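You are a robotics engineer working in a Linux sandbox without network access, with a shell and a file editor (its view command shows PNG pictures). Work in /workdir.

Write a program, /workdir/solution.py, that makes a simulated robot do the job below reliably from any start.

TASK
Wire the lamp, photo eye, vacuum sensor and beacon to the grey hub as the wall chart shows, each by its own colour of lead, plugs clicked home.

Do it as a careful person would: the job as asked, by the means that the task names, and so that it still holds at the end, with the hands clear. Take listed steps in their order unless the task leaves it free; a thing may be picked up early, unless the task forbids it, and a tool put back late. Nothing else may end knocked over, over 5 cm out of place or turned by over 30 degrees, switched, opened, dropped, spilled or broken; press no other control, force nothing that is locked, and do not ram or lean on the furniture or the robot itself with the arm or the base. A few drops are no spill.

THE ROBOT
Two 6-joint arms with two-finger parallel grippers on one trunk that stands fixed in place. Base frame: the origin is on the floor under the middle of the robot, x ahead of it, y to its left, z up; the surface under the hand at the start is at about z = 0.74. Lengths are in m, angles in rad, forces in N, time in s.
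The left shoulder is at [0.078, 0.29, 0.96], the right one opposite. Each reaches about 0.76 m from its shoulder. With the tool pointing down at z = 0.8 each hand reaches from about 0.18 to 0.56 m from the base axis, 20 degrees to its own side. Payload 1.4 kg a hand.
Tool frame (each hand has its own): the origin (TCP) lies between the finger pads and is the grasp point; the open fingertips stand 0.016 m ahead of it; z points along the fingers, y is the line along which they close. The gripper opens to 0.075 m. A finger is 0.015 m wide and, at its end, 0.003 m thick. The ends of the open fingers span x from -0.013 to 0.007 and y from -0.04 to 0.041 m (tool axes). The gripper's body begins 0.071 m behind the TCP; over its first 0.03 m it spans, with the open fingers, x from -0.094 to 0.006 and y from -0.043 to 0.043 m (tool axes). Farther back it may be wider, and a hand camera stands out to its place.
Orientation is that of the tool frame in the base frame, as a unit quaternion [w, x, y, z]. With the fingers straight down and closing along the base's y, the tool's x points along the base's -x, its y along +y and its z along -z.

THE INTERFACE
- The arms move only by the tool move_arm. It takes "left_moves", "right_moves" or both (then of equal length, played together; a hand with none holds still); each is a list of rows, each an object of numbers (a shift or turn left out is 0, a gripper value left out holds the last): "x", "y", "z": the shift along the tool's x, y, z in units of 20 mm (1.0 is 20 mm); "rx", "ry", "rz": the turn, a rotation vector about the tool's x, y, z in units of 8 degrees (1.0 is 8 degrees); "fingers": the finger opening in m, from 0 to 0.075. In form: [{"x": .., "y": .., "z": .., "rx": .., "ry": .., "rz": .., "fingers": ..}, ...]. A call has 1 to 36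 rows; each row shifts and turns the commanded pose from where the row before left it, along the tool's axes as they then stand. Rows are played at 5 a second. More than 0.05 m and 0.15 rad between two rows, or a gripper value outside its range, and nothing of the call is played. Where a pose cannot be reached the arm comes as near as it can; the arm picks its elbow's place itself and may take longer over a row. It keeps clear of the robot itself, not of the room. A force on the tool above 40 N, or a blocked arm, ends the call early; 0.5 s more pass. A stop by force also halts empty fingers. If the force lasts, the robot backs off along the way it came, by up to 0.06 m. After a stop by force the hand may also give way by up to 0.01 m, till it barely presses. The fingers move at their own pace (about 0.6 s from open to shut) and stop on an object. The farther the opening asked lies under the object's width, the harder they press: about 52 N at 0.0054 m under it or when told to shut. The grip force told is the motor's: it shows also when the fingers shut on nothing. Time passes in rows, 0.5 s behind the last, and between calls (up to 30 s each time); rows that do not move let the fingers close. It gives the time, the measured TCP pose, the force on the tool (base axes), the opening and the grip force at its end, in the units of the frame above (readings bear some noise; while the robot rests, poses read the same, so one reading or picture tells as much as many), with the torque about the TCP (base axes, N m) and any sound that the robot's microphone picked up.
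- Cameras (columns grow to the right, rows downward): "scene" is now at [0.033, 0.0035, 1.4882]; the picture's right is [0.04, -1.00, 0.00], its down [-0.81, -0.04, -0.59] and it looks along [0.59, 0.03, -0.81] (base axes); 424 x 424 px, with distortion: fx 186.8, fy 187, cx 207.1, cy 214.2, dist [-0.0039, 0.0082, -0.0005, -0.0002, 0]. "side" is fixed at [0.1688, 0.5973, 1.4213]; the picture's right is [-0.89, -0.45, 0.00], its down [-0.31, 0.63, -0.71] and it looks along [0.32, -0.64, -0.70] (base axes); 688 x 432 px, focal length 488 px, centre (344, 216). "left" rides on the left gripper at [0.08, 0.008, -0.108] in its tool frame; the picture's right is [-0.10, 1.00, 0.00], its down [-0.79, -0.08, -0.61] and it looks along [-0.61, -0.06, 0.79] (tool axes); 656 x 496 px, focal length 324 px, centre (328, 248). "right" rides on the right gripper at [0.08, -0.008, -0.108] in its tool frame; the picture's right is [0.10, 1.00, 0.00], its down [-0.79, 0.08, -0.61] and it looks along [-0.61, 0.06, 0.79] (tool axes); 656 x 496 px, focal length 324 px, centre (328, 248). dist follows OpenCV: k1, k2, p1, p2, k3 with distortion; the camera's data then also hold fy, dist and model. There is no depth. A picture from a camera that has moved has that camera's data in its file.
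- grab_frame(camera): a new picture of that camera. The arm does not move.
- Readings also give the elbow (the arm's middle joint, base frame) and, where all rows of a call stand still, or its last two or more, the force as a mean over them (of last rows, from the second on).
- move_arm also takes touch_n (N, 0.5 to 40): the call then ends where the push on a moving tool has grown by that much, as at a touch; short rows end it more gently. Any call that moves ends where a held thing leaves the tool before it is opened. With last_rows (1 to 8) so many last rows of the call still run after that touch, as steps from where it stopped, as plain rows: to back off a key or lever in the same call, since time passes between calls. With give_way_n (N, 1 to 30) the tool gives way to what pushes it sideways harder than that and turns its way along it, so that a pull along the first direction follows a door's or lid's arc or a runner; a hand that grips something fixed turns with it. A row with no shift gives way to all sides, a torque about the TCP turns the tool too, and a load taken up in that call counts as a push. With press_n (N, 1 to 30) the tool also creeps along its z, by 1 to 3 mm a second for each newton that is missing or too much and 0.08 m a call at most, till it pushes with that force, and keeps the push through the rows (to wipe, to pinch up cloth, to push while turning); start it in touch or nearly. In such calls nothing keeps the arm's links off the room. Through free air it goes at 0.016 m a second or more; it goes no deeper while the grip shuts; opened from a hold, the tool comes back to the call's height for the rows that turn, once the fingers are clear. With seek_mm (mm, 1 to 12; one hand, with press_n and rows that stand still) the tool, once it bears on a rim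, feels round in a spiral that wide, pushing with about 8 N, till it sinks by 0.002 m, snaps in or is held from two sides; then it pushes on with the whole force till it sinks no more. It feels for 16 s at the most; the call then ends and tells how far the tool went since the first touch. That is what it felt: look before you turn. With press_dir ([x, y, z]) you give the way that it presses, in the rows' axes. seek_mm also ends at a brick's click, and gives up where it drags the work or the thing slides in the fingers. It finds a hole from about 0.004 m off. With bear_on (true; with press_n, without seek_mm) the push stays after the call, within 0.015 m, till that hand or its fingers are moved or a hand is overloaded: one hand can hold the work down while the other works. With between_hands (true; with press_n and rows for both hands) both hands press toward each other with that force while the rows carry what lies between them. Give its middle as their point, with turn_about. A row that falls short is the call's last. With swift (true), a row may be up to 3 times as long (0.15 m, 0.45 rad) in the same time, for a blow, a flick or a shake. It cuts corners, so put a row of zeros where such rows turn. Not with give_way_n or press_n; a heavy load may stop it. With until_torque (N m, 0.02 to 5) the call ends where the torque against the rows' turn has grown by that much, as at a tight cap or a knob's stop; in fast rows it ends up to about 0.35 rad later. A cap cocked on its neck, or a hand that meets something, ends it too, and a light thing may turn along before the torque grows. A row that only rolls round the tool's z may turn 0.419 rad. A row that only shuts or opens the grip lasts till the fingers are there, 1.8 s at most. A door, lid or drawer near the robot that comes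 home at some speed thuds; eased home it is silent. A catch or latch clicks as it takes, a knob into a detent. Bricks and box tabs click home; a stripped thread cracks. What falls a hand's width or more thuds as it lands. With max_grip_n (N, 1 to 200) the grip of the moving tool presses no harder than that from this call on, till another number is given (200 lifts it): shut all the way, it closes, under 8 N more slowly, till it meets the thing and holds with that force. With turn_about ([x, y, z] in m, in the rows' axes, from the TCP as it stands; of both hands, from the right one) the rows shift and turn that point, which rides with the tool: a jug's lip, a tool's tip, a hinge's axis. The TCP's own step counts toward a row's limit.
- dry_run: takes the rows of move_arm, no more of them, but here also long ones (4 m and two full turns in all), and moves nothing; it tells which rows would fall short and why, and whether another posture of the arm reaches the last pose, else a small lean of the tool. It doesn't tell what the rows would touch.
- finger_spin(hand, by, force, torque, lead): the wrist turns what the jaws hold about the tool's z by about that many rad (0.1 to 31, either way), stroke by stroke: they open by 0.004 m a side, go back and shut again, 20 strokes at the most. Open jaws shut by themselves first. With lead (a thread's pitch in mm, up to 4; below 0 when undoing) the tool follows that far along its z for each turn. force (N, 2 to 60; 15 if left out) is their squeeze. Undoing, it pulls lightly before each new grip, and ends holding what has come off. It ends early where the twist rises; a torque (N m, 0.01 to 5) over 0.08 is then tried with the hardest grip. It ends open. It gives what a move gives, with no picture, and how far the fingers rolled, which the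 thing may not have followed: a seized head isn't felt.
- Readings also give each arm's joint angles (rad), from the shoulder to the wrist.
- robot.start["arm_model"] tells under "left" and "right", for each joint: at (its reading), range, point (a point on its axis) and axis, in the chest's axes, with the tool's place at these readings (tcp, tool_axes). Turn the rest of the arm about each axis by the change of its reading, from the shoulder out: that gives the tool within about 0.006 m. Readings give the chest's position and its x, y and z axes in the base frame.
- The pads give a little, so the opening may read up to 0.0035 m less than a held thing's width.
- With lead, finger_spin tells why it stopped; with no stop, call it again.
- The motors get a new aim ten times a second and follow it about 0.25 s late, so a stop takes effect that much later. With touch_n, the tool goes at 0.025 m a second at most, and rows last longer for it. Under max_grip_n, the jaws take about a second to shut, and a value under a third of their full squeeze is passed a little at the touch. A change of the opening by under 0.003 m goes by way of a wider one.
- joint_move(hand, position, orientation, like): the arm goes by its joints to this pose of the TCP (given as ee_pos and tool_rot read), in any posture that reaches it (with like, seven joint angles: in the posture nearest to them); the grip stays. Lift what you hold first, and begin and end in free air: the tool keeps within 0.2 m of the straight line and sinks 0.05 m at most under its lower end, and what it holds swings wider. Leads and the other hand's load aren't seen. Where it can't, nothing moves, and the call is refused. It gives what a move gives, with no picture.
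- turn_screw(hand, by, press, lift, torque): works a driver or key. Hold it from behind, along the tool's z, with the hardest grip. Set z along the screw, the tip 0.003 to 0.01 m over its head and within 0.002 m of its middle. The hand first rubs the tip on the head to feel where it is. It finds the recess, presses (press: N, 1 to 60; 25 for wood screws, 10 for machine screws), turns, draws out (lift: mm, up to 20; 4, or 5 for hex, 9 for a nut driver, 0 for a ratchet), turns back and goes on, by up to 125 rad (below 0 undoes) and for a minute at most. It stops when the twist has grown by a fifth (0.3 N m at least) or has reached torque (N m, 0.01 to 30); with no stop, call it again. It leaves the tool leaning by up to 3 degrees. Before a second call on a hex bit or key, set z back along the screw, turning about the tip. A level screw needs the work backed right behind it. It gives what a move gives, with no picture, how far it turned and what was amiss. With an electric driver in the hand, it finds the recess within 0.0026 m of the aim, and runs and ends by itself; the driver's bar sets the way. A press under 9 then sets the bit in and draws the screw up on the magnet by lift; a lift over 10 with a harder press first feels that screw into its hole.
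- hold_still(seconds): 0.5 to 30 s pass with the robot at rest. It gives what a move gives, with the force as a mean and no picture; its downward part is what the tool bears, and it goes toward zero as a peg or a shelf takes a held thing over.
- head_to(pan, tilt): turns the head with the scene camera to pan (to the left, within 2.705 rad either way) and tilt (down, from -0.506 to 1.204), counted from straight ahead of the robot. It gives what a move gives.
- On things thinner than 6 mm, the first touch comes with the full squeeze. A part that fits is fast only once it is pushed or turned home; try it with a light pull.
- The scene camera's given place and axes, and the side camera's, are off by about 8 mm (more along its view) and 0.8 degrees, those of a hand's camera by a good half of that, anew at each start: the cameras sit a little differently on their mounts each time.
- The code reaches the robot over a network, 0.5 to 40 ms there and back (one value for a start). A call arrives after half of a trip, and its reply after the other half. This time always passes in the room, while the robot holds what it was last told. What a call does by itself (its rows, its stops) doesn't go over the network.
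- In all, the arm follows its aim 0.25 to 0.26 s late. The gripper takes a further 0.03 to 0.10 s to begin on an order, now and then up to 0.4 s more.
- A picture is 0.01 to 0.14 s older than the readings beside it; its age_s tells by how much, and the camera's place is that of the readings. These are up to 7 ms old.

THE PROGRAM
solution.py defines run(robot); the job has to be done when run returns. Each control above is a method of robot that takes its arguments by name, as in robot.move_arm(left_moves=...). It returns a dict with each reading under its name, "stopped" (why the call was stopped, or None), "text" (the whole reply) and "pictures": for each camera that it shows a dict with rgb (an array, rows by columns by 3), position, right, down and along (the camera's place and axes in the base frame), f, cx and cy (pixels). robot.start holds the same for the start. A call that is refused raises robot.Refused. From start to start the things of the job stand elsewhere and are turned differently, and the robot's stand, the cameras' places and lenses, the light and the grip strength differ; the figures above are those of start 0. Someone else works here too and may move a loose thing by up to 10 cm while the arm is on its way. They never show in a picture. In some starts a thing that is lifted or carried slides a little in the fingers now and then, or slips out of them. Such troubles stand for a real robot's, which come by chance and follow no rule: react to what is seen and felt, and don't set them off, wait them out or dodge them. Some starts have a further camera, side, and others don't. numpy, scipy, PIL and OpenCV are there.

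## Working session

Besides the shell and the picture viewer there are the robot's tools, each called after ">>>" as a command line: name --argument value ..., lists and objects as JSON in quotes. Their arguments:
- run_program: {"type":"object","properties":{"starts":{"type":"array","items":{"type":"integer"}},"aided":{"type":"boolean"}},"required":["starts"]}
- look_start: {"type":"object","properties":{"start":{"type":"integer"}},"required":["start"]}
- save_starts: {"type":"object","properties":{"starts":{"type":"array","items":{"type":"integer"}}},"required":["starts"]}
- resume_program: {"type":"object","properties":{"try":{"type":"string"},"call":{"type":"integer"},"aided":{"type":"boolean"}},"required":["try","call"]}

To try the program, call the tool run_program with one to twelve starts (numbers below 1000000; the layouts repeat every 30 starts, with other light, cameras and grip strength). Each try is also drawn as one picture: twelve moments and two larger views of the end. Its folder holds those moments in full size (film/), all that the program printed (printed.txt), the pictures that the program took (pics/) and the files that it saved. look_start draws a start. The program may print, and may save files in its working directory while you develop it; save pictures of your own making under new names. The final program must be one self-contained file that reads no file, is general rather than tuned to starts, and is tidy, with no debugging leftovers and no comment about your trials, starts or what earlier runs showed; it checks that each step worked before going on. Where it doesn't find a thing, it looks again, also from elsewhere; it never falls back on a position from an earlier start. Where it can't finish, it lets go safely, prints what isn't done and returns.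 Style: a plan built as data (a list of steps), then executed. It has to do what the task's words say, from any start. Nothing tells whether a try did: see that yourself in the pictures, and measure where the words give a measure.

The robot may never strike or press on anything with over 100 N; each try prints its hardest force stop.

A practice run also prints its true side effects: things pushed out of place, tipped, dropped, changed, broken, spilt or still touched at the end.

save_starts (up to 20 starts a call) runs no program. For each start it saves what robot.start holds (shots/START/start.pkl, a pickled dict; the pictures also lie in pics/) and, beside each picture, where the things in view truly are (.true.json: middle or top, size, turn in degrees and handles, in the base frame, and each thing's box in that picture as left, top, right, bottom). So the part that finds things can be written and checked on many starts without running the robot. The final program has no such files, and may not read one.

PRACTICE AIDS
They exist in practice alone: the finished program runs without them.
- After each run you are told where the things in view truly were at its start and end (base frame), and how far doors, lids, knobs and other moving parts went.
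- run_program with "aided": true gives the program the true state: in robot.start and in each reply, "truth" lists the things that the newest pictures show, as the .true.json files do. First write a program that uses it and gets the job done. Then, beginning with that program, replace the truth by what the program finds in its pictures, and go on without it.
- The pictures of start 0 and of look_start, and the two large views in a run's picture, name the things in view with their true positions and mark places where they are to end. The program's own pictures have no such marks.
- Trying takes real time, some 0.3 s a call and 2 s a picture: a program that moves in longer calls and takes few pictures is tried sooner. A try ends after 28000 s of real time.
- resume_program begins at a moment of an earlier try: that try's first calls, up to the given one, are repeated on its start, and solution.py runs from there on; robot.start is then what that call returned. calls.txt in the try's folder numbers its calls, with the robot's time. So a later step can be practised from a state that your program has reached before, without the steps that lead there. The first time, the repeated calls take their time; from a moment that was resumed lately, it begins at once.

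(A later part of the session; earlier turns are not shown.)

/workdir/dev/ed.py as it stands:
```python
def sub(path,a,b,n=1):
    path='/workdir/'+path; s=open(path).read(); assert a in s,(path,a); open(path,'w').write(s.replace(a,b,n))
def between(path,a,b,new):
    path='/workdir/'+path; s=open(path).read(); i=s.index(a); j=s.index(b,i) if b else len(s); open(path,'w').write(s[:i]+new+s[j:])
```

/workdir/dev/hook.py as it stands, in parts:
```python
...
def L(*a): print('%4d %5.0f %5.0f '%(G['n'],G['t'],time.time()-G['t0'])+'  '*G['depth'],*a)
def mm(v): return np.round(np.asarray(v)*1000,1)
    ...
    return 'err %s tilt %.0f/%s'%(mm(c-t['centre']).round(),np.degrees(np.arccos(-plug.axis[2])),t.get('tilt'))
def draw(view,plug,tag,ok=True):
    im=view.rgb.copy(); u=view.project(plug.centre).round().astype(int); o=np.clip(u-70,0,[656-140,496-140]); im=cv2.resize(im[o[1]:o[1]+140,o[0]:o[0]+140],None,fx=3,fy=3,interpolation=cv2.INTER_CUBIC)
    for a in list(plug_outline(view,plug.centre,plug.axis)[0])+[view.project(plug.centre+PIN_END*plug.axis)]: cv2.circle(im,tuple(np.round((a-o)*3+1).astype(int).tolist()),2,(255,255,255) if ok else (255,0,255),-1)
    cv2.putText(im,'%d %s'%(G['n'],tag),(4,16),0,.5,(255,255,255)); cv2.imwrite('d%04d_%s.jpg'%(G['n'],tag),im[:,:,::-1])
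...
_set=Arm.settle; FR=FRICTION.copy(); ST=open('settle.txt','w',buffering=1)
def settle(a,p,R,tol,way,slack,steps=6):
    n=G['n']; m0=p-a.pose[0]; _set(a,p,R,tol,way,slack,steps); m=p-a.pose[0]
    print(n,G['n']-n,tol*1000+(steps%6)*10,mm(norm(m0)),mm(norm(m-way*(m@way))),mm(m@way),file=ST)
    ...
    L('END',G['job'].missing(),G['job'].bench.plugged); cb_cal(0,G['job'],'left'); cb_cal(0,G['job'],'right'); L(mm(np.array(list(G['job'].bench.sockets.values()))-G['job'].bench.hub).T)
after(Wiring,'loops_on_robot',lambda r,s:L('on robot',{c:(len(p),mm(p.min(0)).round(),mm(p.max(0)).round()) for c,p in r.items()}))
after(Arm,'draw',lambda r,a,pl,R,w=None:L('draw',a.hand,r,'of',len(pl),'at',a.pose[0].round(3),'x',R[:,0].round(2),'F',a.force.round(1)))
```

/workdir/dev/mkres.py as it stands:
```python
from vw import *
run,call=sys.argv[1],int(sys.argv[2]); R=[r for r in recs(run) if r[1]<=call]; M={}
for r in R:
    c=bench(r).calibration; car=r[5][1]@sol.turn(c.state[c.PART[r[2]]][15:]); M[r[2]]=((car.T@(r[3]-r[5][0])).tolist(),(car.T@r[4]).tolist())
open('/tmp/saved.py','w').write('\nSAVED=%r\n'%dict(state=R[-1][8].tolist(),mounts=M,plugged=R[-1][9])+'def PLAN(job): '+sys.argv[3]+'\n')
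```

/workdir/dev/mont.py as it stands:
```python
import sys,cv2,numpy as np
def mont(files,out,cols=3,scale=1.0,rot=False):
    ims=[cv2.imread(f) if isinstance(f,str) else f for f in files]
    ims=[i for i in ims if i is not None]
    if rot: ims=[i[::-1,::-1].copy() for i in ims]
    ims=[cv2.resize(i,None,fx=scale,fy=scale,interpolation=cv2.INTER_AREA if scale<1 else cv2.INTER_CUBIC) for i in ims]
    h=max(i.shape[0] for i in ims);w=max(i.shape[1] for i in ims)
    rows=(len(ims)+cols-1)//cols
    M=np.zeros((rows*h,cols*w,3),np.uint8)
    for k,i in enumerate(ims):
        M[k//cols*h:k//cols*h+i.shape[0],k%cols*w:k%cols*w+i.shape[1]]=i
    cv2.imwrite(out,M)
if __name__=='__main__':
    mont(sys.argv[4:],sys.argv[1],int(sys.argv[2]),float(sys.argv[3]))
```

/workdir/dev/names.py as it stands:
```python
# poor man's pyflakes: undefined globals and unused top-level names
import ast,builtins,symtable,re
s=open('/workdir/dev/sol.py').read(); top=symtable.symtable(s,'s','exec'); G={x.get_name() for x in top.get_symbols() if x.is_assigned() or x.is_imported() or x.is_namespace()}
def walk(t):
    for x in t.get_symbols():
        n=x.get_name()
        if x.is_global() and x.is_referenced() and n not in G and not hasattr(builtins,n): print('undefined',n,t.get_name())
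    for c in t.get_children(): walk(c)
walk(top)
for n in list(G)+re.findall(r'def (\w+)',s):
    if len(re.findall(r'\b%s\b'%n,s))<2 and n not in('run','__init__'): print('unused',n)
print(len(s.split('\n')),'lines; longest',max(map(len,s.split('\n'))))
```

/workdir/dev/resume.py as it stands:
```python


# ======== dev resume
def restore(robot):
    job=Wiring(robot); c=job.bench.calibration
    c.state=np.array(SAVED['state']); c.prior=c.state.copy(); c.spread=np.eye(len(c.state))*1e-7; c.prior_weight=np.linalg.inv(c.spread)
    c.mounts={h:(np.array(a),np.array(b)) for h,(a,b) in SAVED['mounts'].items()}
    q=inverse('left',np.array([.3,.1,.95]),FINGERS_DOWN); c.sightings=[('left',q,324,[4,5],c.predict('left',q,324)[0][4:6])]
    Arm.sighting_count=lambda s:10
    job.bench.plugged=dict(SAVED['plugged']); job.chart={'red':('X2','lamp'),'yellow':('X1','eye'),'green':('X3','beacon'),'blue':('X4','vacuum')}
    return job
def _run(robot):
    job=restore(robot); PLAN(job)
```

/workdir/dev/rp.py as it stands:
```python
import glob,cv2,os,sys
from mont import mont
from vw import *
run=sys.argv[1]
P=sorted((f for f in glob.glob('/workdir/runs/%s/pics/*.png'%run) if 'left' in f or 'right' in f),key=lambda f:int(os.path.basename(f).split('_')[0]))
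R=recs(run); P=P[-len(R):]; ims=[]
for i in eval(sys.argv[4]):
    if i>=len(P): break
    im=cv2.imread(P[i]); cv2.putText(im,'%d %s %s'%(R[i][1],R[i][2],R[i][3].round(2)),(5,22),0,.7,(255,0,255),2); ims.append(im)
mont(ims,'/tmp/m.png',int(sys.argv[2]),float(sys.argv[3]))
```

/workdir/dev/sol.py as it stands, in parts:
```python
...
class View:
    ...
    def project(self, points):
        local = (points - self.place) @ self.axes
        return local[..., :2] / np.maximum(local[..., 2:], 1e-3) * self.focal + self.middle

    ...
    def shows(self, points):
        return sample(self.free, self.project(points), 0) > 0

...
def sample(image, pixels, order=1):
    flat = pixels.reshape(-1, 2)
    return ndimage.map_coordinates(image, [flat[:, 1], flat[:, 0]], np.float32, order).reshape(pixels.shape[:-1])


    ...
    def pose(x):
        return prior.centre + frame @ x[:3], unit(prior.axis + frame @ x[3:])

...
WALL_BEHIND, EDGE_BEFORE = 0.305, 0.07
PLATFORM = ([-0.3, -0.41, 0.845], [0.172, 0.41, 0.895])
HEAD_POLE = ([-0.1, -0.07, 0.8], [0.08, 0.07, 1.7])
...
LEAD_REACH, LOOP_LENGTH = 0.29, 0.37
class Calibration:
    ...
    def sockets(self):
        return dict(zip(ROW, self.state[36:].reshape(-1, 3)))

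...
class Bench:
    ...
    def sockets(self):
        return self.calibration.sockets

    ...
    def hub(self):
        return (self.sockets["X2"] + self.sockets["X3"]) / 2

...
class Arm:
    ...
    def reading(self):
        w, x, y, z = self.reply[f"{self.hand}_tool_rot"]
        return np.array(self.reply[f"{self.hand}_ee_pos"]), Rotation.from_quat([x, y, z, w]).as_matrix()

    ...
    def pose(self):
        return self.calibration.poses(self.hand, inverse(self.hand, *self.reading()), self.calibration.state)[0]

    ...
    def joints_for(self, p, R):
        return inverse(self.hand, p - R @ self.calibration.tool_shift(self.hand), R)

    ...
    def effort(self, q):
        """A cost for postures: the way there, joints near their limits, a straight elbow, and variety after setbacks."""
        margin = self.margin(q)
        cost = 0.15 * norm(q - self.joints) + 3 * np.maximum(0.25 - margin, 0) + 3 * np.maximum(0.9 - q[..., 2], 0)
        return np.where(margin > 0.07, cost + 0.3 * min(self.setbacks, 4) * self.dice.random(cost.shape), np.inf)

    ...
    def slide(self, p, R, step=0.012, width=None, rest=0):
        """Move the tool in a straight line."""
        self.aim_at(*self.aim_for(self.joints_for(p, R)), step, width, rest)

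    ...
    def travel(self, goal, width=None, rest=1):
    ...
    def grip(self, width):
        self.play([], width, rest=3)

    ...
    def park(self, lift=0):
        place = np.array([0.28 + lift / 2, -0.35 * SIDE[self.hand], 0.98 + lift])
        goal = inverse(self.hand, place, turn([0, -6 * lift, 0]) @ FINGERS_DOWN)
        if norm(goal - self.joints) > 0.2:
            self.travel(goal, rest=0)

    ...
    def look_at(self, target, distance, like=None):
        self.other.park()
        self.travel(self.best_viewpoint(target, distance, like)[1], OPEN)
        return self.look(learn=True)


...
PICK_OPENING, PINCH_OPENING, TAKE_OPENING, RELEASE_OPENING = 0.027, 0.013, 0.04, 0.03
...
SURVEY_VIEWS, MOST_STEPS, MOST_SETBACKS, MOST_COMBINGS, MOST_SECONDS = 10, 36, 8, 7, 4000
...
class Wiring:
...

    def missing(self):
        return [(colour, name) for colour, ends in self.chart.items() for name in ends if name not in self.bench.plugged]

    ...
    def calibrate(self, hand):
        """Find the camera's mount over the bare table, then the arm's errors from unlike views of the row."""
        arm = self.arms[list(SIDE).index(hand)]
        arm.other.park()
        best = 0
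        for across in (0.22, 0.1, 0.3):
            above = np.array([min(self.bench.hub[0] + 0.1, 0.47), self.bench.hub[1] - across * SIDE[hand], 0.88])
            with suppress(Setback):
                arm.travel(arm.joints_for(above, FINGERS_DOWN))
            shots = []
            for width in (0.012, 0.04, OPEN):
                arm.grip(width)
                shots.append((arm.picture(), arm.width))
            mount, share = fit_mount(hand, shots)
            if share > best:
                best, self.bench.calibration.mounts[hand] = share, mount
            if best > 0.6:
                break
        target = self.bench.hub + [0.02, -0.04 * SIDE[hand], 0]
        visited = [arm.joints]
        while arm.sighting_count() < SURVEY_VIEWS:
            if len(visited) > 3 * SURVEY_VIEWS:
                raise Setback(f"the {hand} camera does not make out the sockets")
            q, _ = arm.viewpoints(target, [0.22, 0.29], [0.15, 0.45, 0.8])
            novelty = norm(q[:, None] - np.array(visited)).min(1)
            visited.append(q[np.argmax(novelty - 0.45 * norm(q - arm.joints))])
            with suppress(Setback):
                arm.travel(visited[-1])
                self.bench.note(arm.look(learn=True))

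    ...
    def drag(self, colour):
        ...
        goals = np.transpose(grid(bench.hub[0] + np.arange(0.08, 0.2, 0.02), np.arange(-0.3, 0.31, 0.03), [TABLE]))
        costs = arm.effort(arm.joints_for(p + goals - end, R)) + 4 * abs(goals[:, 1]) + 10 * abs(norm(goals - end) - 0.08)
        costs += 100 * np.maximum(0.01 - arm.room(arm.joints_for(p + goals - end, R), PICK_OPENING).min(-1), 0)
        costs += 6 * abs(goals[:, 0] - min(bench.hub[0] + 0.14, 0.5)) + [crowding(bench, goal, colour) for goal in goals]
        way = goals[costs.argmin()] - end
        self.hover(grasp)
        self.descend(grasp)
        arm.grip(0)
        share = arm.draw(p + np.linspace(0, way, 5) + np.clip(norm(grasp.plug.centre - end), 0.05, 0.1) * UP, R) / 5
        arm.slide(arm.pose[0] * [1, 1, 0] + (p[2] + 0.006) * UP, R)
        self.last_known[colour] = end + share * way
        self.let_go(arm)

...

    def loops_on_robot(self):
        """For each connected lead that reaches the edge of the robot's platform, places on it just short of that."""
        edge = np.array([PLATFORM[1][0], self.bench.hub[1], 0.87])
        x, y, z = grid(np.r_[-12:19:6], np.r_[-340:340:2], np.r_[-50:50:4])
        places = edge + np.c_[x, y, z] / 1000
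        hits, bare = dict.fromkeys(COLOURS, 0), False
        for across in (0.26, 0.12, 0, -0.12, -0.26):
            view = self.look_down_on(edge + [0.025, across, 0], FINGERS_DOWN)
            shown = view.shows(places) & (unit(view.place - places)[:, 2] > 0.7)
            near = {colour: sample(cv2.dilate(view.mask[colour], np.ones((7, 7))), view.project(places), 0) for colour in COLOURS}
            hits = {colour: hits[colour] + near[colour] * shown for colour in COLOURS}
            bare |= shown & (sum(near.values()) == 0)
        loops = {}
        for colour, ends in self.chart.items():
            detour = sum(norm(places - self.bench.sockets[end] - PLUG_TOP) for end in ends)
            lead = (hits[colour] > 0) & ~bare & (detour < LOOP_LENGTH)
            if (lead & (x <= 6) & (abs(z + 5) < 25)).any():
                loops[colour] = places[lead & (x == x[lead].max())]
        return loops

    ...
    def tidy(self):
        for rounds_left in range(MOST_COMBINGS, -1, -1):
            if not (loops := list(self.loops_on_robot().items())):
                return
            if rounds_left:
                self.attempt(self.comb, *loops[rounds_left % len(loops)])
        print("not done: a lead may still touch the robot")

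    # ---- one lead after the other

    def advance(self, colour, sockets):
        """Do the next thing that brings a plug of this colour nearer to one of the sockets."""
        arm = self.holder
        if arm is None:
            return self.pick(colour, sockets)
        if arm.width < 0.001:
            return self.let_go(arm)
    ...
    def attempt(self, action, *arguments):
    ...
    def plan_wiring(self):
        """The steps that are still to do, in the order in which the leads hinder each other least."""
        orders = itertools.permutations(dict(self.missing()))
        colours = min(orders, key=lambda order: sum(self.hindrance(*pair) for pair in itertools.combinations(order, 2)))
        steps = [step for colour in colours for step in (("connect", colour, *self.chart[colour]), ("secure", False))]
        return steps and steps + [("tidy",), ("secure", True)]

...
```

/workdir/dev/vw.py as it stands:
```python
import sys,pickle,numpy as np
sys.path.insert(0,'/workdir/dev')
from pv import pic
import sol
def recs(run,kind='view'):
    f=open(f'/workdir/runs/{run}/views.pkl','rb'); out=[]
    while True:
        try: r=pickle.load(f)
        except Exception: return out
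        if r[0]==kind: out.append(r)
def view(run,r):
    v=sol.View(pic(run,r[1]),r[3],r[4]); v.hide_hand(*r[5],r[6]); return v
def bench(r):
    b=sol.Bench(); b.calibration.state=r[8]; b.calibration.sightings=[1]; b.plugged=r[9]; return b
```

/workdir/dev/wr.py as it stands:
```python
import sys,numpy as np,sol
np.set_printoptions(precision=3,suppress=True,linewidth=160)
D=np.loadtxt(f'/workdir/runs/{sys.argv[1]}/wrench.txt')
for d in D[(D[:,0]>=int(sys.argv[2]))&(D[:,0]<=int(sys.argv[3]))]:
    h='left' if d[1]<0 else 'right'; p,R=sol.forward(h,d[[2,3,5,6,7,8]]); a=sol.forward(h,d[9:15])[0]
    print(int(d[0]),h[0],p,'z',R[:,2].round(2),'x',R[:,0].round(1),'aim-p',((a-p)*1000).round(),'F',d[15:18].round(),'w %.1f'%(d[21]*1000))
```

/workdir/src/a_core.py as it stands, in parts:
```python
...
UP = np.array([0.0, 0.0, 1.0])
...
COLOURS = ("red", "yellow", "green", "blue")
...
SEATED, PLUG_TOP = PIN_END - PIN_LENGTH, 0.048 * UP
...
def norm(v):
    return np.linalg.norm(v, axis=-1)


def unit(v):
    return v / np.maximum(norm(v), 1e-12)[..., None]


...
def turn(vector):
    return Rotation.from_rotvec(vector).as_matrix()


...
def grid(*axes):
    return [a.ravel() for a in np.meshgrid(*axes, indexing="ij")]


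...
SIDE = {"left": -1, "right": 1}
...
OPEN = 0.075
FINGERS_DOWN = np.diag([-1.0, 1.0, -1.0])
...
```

View /tmp/m.png

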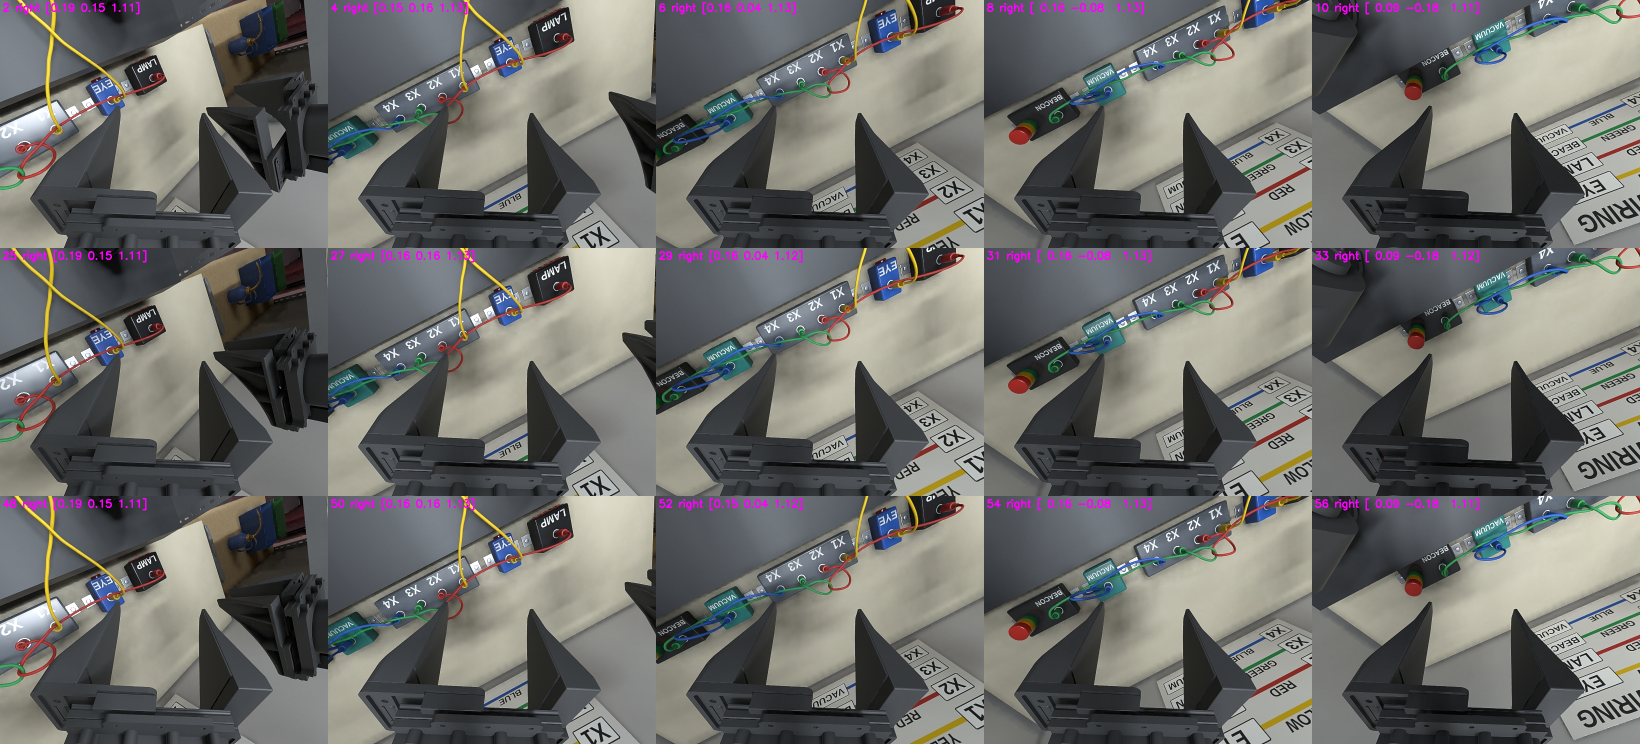

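```bash
cd /workdir/dev && for n in $(grep -a "heard: snap" ../runs/018_start47/log.txt | awk '{print $1}'); do python3 wr.py 018_start47 $n $n | cut -c1-75; done; cat > /tmp/e4.py <<'E'
from ed import *
B,C,D,E_,F=('src/%s.py'%n for n in ('b_vision','c_world','d_arm','e_job','f_job'))
sub(C,"[0.172, 0.41, 0.895]","[0.172, 0.41, 0.885]")
between(D,'    def draw(','    def settle(','''    def draw(self, places, R, most_lag):
        """Slide through these places until the hand is held back sideways, and tell how many it has got to."""
        for count, place in enumerate(places):
            self.slide(place, R)
            if norm((self.aim[0] - self.reading()[0]) * [1, 1, 0.5]) > most_lag:
                return count
        return len(places)

''')
sub(F,"0.05, 0.1) * UP, R) / 5","0.05, 0.1) * UP, R, 0.013) / 5")
sub('dev/hook.py',"lambda r,a,pl,R,w=None:L('draw',","lambda r,a,pl,R,w=None:L('draw',mm(a.aim[0]-a.reading()[0]),")
sub(F,"        arm = self.arms[list(SIDE).index(hand)]\n","        arm = self.arm(hand)\n")
sub(F,"    def missing(self):","""    def arm(self, hand):
        return self.arms[list(SIDE).index(hand)]

    def missing(self):""")
between(F,'    def loops_on_robot(','    # ---- one lead after the other','''    def loops_on_robot(self, arm):
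        """For each lead that reaches the edge of the robot's platform on this arm's side, places just short of that."""
        side, edge = SIDE[arm.hand], np.array([PLATFORM[1][0], self.bench.hub[1], 0.865])
        x, y, z = grid(np.r_[-12:19:6], np.r_[-60:340:2], np.r_[-48:49:4])
        places = edge + np.c_[x, -side * y, z] / 1000
        hits, bare = dict.fromkeys(COLOURS, 0), False
        for across in (0.3, 0.2, 0.1):
            view = arm.look_at(edge + [0.02, -side * across, 0], 0.26, turn(side * np.pi / 2 * UP) @ FINGERS_DOWN)
            shown, pixels = view.shows(places), view.project(places)
            near = {colour: sample(cv2.dilate(view.mask[colour], np.ones((7, 7))), pixels, 0) for colour in COLOURS}
            hits = {colour: hits[colour] + near[colour] * shown for colour in COLOURS}
            bare |= shown & (sum(near.values()) == 0) & (unit(view.place - places)[:, 2] > 0.7)
        loops = []
        for colour, ends in self.chart.items():
            detour = sum(norm(places - self.bench.sockets[end] - PLUG_TOP) for end in ends)
            lead = (hits[colour] > 1) & ~bare & (detour < LOOP_LENGTH)
            if (lead & (x <= 6) & (abs(z) < 25)).any():
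                loops.append(places[lead & (x == x[lead].max())])
        return loops

    def comb(self, places):
        """Pinch a lead by the platform's edge and swing it back over its plugs, without drawing it taut."""
        inside = abs(places[:, None, 1] - places[:, 1] - 0.026) <= 0.027
        places = places[inside[:, inside.sum(0).argmax()]]
        pinch = np.array([PLATFORM[1][0] + 0.018, (places[:, 1].min() + places[:, 1].max()) / 2, np.median(places[:, 2])])
        end = np.array([2 * self.bench.hub[0] - pinch[0] + 0.035, pinch[1], self.bench.hub[2] + 0.08])
        share = np.linspace(0, 1, 8)[:, None]
        arc, R = pinch + share * (end - pinch) + 0.012 * np.sin(np.pi * share) * UP, FINGERS_DOWN
        arm = min(self.arms, key=lambda arm: arm.effort(arm.joints_for(np.r_[arc, arc + 0.06 * UP], R)).max())
        arm.other.park()
        arm.travel(arm.joints_for(pinch + [0.02, 0, 0.08], R), OPEN, rest=0)
        with suppress(Setback):
            arm.slide(pinch + 0.03 * UP, R)
            arm.settle(pinch - 0.002 * UP, R, 0.004, UP, 0.003, steps=2)
        arm.grip(0)
        arm.draw(arc[1:], R, 0.01)
        arm.grip(RELEASE_OPENING)
        arm.slide(arm.pose[0] + [0.02, 0, 0.1], R, 0.02)

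    def tidy(self, hand):
        for rounds_left in range(MOST_COMBINGS, -1, -1):
            with suppress(Setback):
                if not (loops := self.loops_on_robot(self.arm(hand))):
                    return
                if rounds_left:
                    self.attempt(self.comb, loops[rounds_left % len(loops)])
        print(f"not done: a lead may still touch the robot on its {hand}")

''')
sub(F,'[("tidy",), ("secure", True)]','[("tidy", "left"), ("tidy", "right"), ("secure", True)]')
sub('dev/hook.py',"lambda r,s:L('on robot',{c:(len(p),mm(p.min(0)).round(),mm(p.max(0)).round()) for c,p in r.items()})","lambda r,s,a:L('on robot',a.hand,*['%d %s..%s'%(len(p),mm(p.min(0)).round(),mm(p.max(0)).round()) for p in r])")
E
PYTHONPATH=. python3 /tmp/e4.py; ./build.sh; python3 mkres.py 018_start47 793 "job.execute([('tidy','left'),('tidy','right'),('stand_clear',)])"; cd ..; dev/build.sh dev/hook.py dev/resume.py /tmp/saved.py;python3 dev/names.py
```

```text
108 l [0.22  0.089 0.808] z [-0.13  0.2  -0.97] x [-0.4  0.9  0.2] aim-p [ 
285 l [0.225 0.368 0.812] z [ 0.02 -0.03 -1.  ] x [-0.6  0.8 -0. ] aim-p [-
334 l [0.221 0.038 0.806] z [-0.14  0.22 -0.97] x [-0.4  0.9  0.3] aim-p [ 
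557 r [ 0.226 -0.237  0.808] z [-0.09 -0.27 -0.96] x [-0.4 -0.9  0.3] aim-p
602 l [0.227 0.142 0.802] z [-0.49 -0.09 -0.87] x [-0.9 -0.   0.5] aim-p [ 
683 l [0.227 0.252 0.811] z [-0.48 -0.   -0.88] x [-0.9  0.1  0.5] aim-p [ 
731 l [ 0.225 -0.005  0.807] z [-0.45 -0.21 -0.87] x [-0.8 -0.3  0.5] aim-p
782 r [ 0.226 -0.117  0.812] z [-0.08 -0.27 -0.96] x [-0.4 -0.9  0.3] aim-p
1767 lines; longest 129
```

>>> resume_program --try "018_start47" --call 793 --aided true

```text
start 47: the program ran to its end; ended at 1249 s after 162 calls; force stops 0; side effects: yellow lead is still touched; picture: runs/022_start47/film.png
truly, at the start (base frame, m): yellow lead middle [0.291, -0.187, 0.742]; yellow plug middle [0.341, -0.064, 0.747], turned -27.0 degrees; yellow plug middle [0.301, -0.05, 0.747], turned -76.0 degrees; red lead middle [0.317, 0.305, 0.742]; red plug middle [0.343, 0.172, 0.747], turned 23.0 degrees; red plug middle [0.3, 0.173, 0.747], turned 28.0 degrees; green lead middle [0.345, 0.178, 0.743]; green plug middle [0.33, 0.039, 0.747], turned -10.0 degrees; green plug middle [0.293, 0.059, 0.747], turned -9.0 degrees; blue lead middle [0.444, -0.15, 0.742]; blue plug middle [0.453, -0.015, 0.747], turned -8.0 degrees; blue plug middle [0.411, -0.019, 0.747], turned -164.0 degrees
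truly, at the end (base frame, m): yellow lead middle [0.149, 0.202, 0.864]; yellow plug middle [0.225, 0.255, 0.798], turned -109.0 degrees; yellow plug middle [0.225, 0.145, 0.788], turned -46.0 degrees; red lead middle [0.23, 0.192, 0.831]; red plug middle [0.224, 0.095, 0.789], turned -57.0 degrees; red plug middle [0.225, 0.368, 0.797], turned 103.0 degrees; green lead middle [0.219, -0.053, 0.824]; green plug middle [0.225, 0.044, 0.788], turned 74.0 degrees; blue lead middle [0.223, -0.117, 0.817]; blue plug middle [0.226, -0.121, 0.794], turned -6.0 degrees; blue plug middle [0.225, -0.005, 0.788], turned -31.0 degrees
```

```bash
cd /workdir; d=$(ls -d runs/* | tail -1); echo $d; cut -c1-200 $d/log.txt | grep -v "stops so far\| cal " | head -40; cd dev; python3 rp.py $(basename $d) 6 .42 'range(24)'
```

```text
runs/022_start47
not done: a lead may still touch the robot on its left
  23  1065    56  on robot right 10 [178. 114. 873.]..[178. 134. 889.] 18 [ 190. -172.  817.]..[ 190. -164.  841.] 591 [ 190. -104.  817.]..[190. 120. 913.]
  23  1065    56  > comb .
  28  1074    85    grip right w 2.0 F [-1.2 -0.2  0.4] at [ 0.193 -0.163  0.827] z [ 0.    0.02 -1.  ]
  32  1078   100    draw [12.2 -0.5 -1.7] right 3 of 7 at [ 0.231 -0.168  0.856] x [-1.  0.  0.] F [-5.   3.  -0.6]
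  40  1087   125  on robot right 8 [178. 118. 873.]..[178. 134. 885.] 144 [190.  58. 853.]..[190. 120. 913.]
  40  1087   125  > comb .
  45  1097   144    grip left w 0.0 F [-0.4  0.4  0.5] at [0.19  0.126 0.874] z [ 0.    0.01 -1.  ]
  52  1103   159    draw [-2.   0.5 -5.9] left 7 of 7 at [0.285 0.125 0.858] x [-1.  0.  0.] F [-0.7  0.9  0.2]
  61  1114   184  on robot right 5 [178. 124. 873.]..[178. 134. 881.] 17 [ 184. -176.  833.]..[ 184. -166.  857.] 136 [190.  60. 853.]..[190. 120. 913.]
  61  1114   184  > comb .
  66  1124   204    grip left w 0.0 F [-0.2  0.3  0.4] at [0.189 0.094 0.889] z [ 0.  0. -1.]
  73  1131   219    draw [-2.4  0.9 -6. ] left 7 of 7 at [0.286 0.091 0.858] x [-1.  0.  0.] F [-1.   1.7  0.8]
  82  1142   239  on robot right 9 [178. 114. 873.]..[178. 134. 889.] 128 [190.  62. 857.]..[190. 118. 913.]
  82  1142   239  > comb .
  87  1152   259    grip left w 0.0 F [0.1 0.4 0.2] at [0.19  0.125 0.872] z [-0.    0.01 -1.  ]
  94  1158   273    draw [-2.1 -0.1 -6. ] left 7 of 7 at [0.285 0.124 0.858] x [-1.  0.  0.] F [-1.5  0.5  0. ]
 103  1169   298  on robot right 8 [178. 120. 873.]..[178. 134. 885.] 22 [ 184. -174.  833.]..[ 184. -164.  857.] 131 [190.  62. 857.]..[190. 118. 913.]
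 103  1169   298  > comb .
 108  1179   317    grip left w 0.0 F [0.  0.5 0.1] at [0.189 0.129 0.874] z [-0.01  0.01 -1.  ]
 115  1186   329    draw [-2.1  0.3 -5.9] left 7 of 7 at [0.285 0.127 0.858] x [-1.  0.  0.] F [-1.7  0.5 -0.5]
 124  1197   353  on robot right 7 [178. 120. 873.]..[178. 134. 885.] 18 [ 190. -172.  821.]..[ 190. -162.  845.] 137 [190.  60. 857.]..[190. 118. 913.]
 124  1197   353  > comb .
 129  1207   373    grip left w 0.0 F [ 0.4 -0.3  0.9] at [0.19  0.093 0.89 ] z [ 0.  0. -1.]
 136  1213   388    draw [-1.4  1.2 -5.1] left 7 of 7 at [0.285 0.091 0.857] x [-1.  0.  0.] F [-1.5  1.7  0.1]
 145  1224   412  on robot right 4 [178. 124. 873.]..[178. 134. 881.] 17 [ 190. -172.  821.]..[ 190. -164.  845.] 121 [190.  62. 857.]..[190. 118. 913.]
 145  1224   412  > comb .
 149  1232   432    grip right w 1.9 F [-0.2  0.2  1. ] at [ 0.19  -0.167  0.833] z [ 0. -0. -1.]
 152  1235   440    draw [15.5 -2.7 -0.9] right 2 of 7 at [ 0.214 -0.166  0.854] x [-1.  0.  0.] F [-5.   2.8 -4.6]
 160  1244   464  on robot right 2 [178. 130. 873.]..[178. 134. 877.] 126 [190.  60. 857.]..[190. 118. 913.]
not done: a lead may still touch the robot on its right
 162  1249   474  END [] {'X2': 'red', 'lamp': 'red', 'X3': 'green', 'beacon': 'green', 'X1': 'yellow', 'eye': 'yellow', 'X4': 'blue', 'vacuum': 'blue'}
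 162  1249   474  [[  -2.7   -1.5   -0.6   -0.3    0.3    0.5    1.9    3.2]
 [ 299.1  184.7   74.8   25.   -25.   -75.4 -189.9 -307.9]
 [   8.5    8.4    0.1    0.    -0.    -1.     3.3   -3. ]]
```

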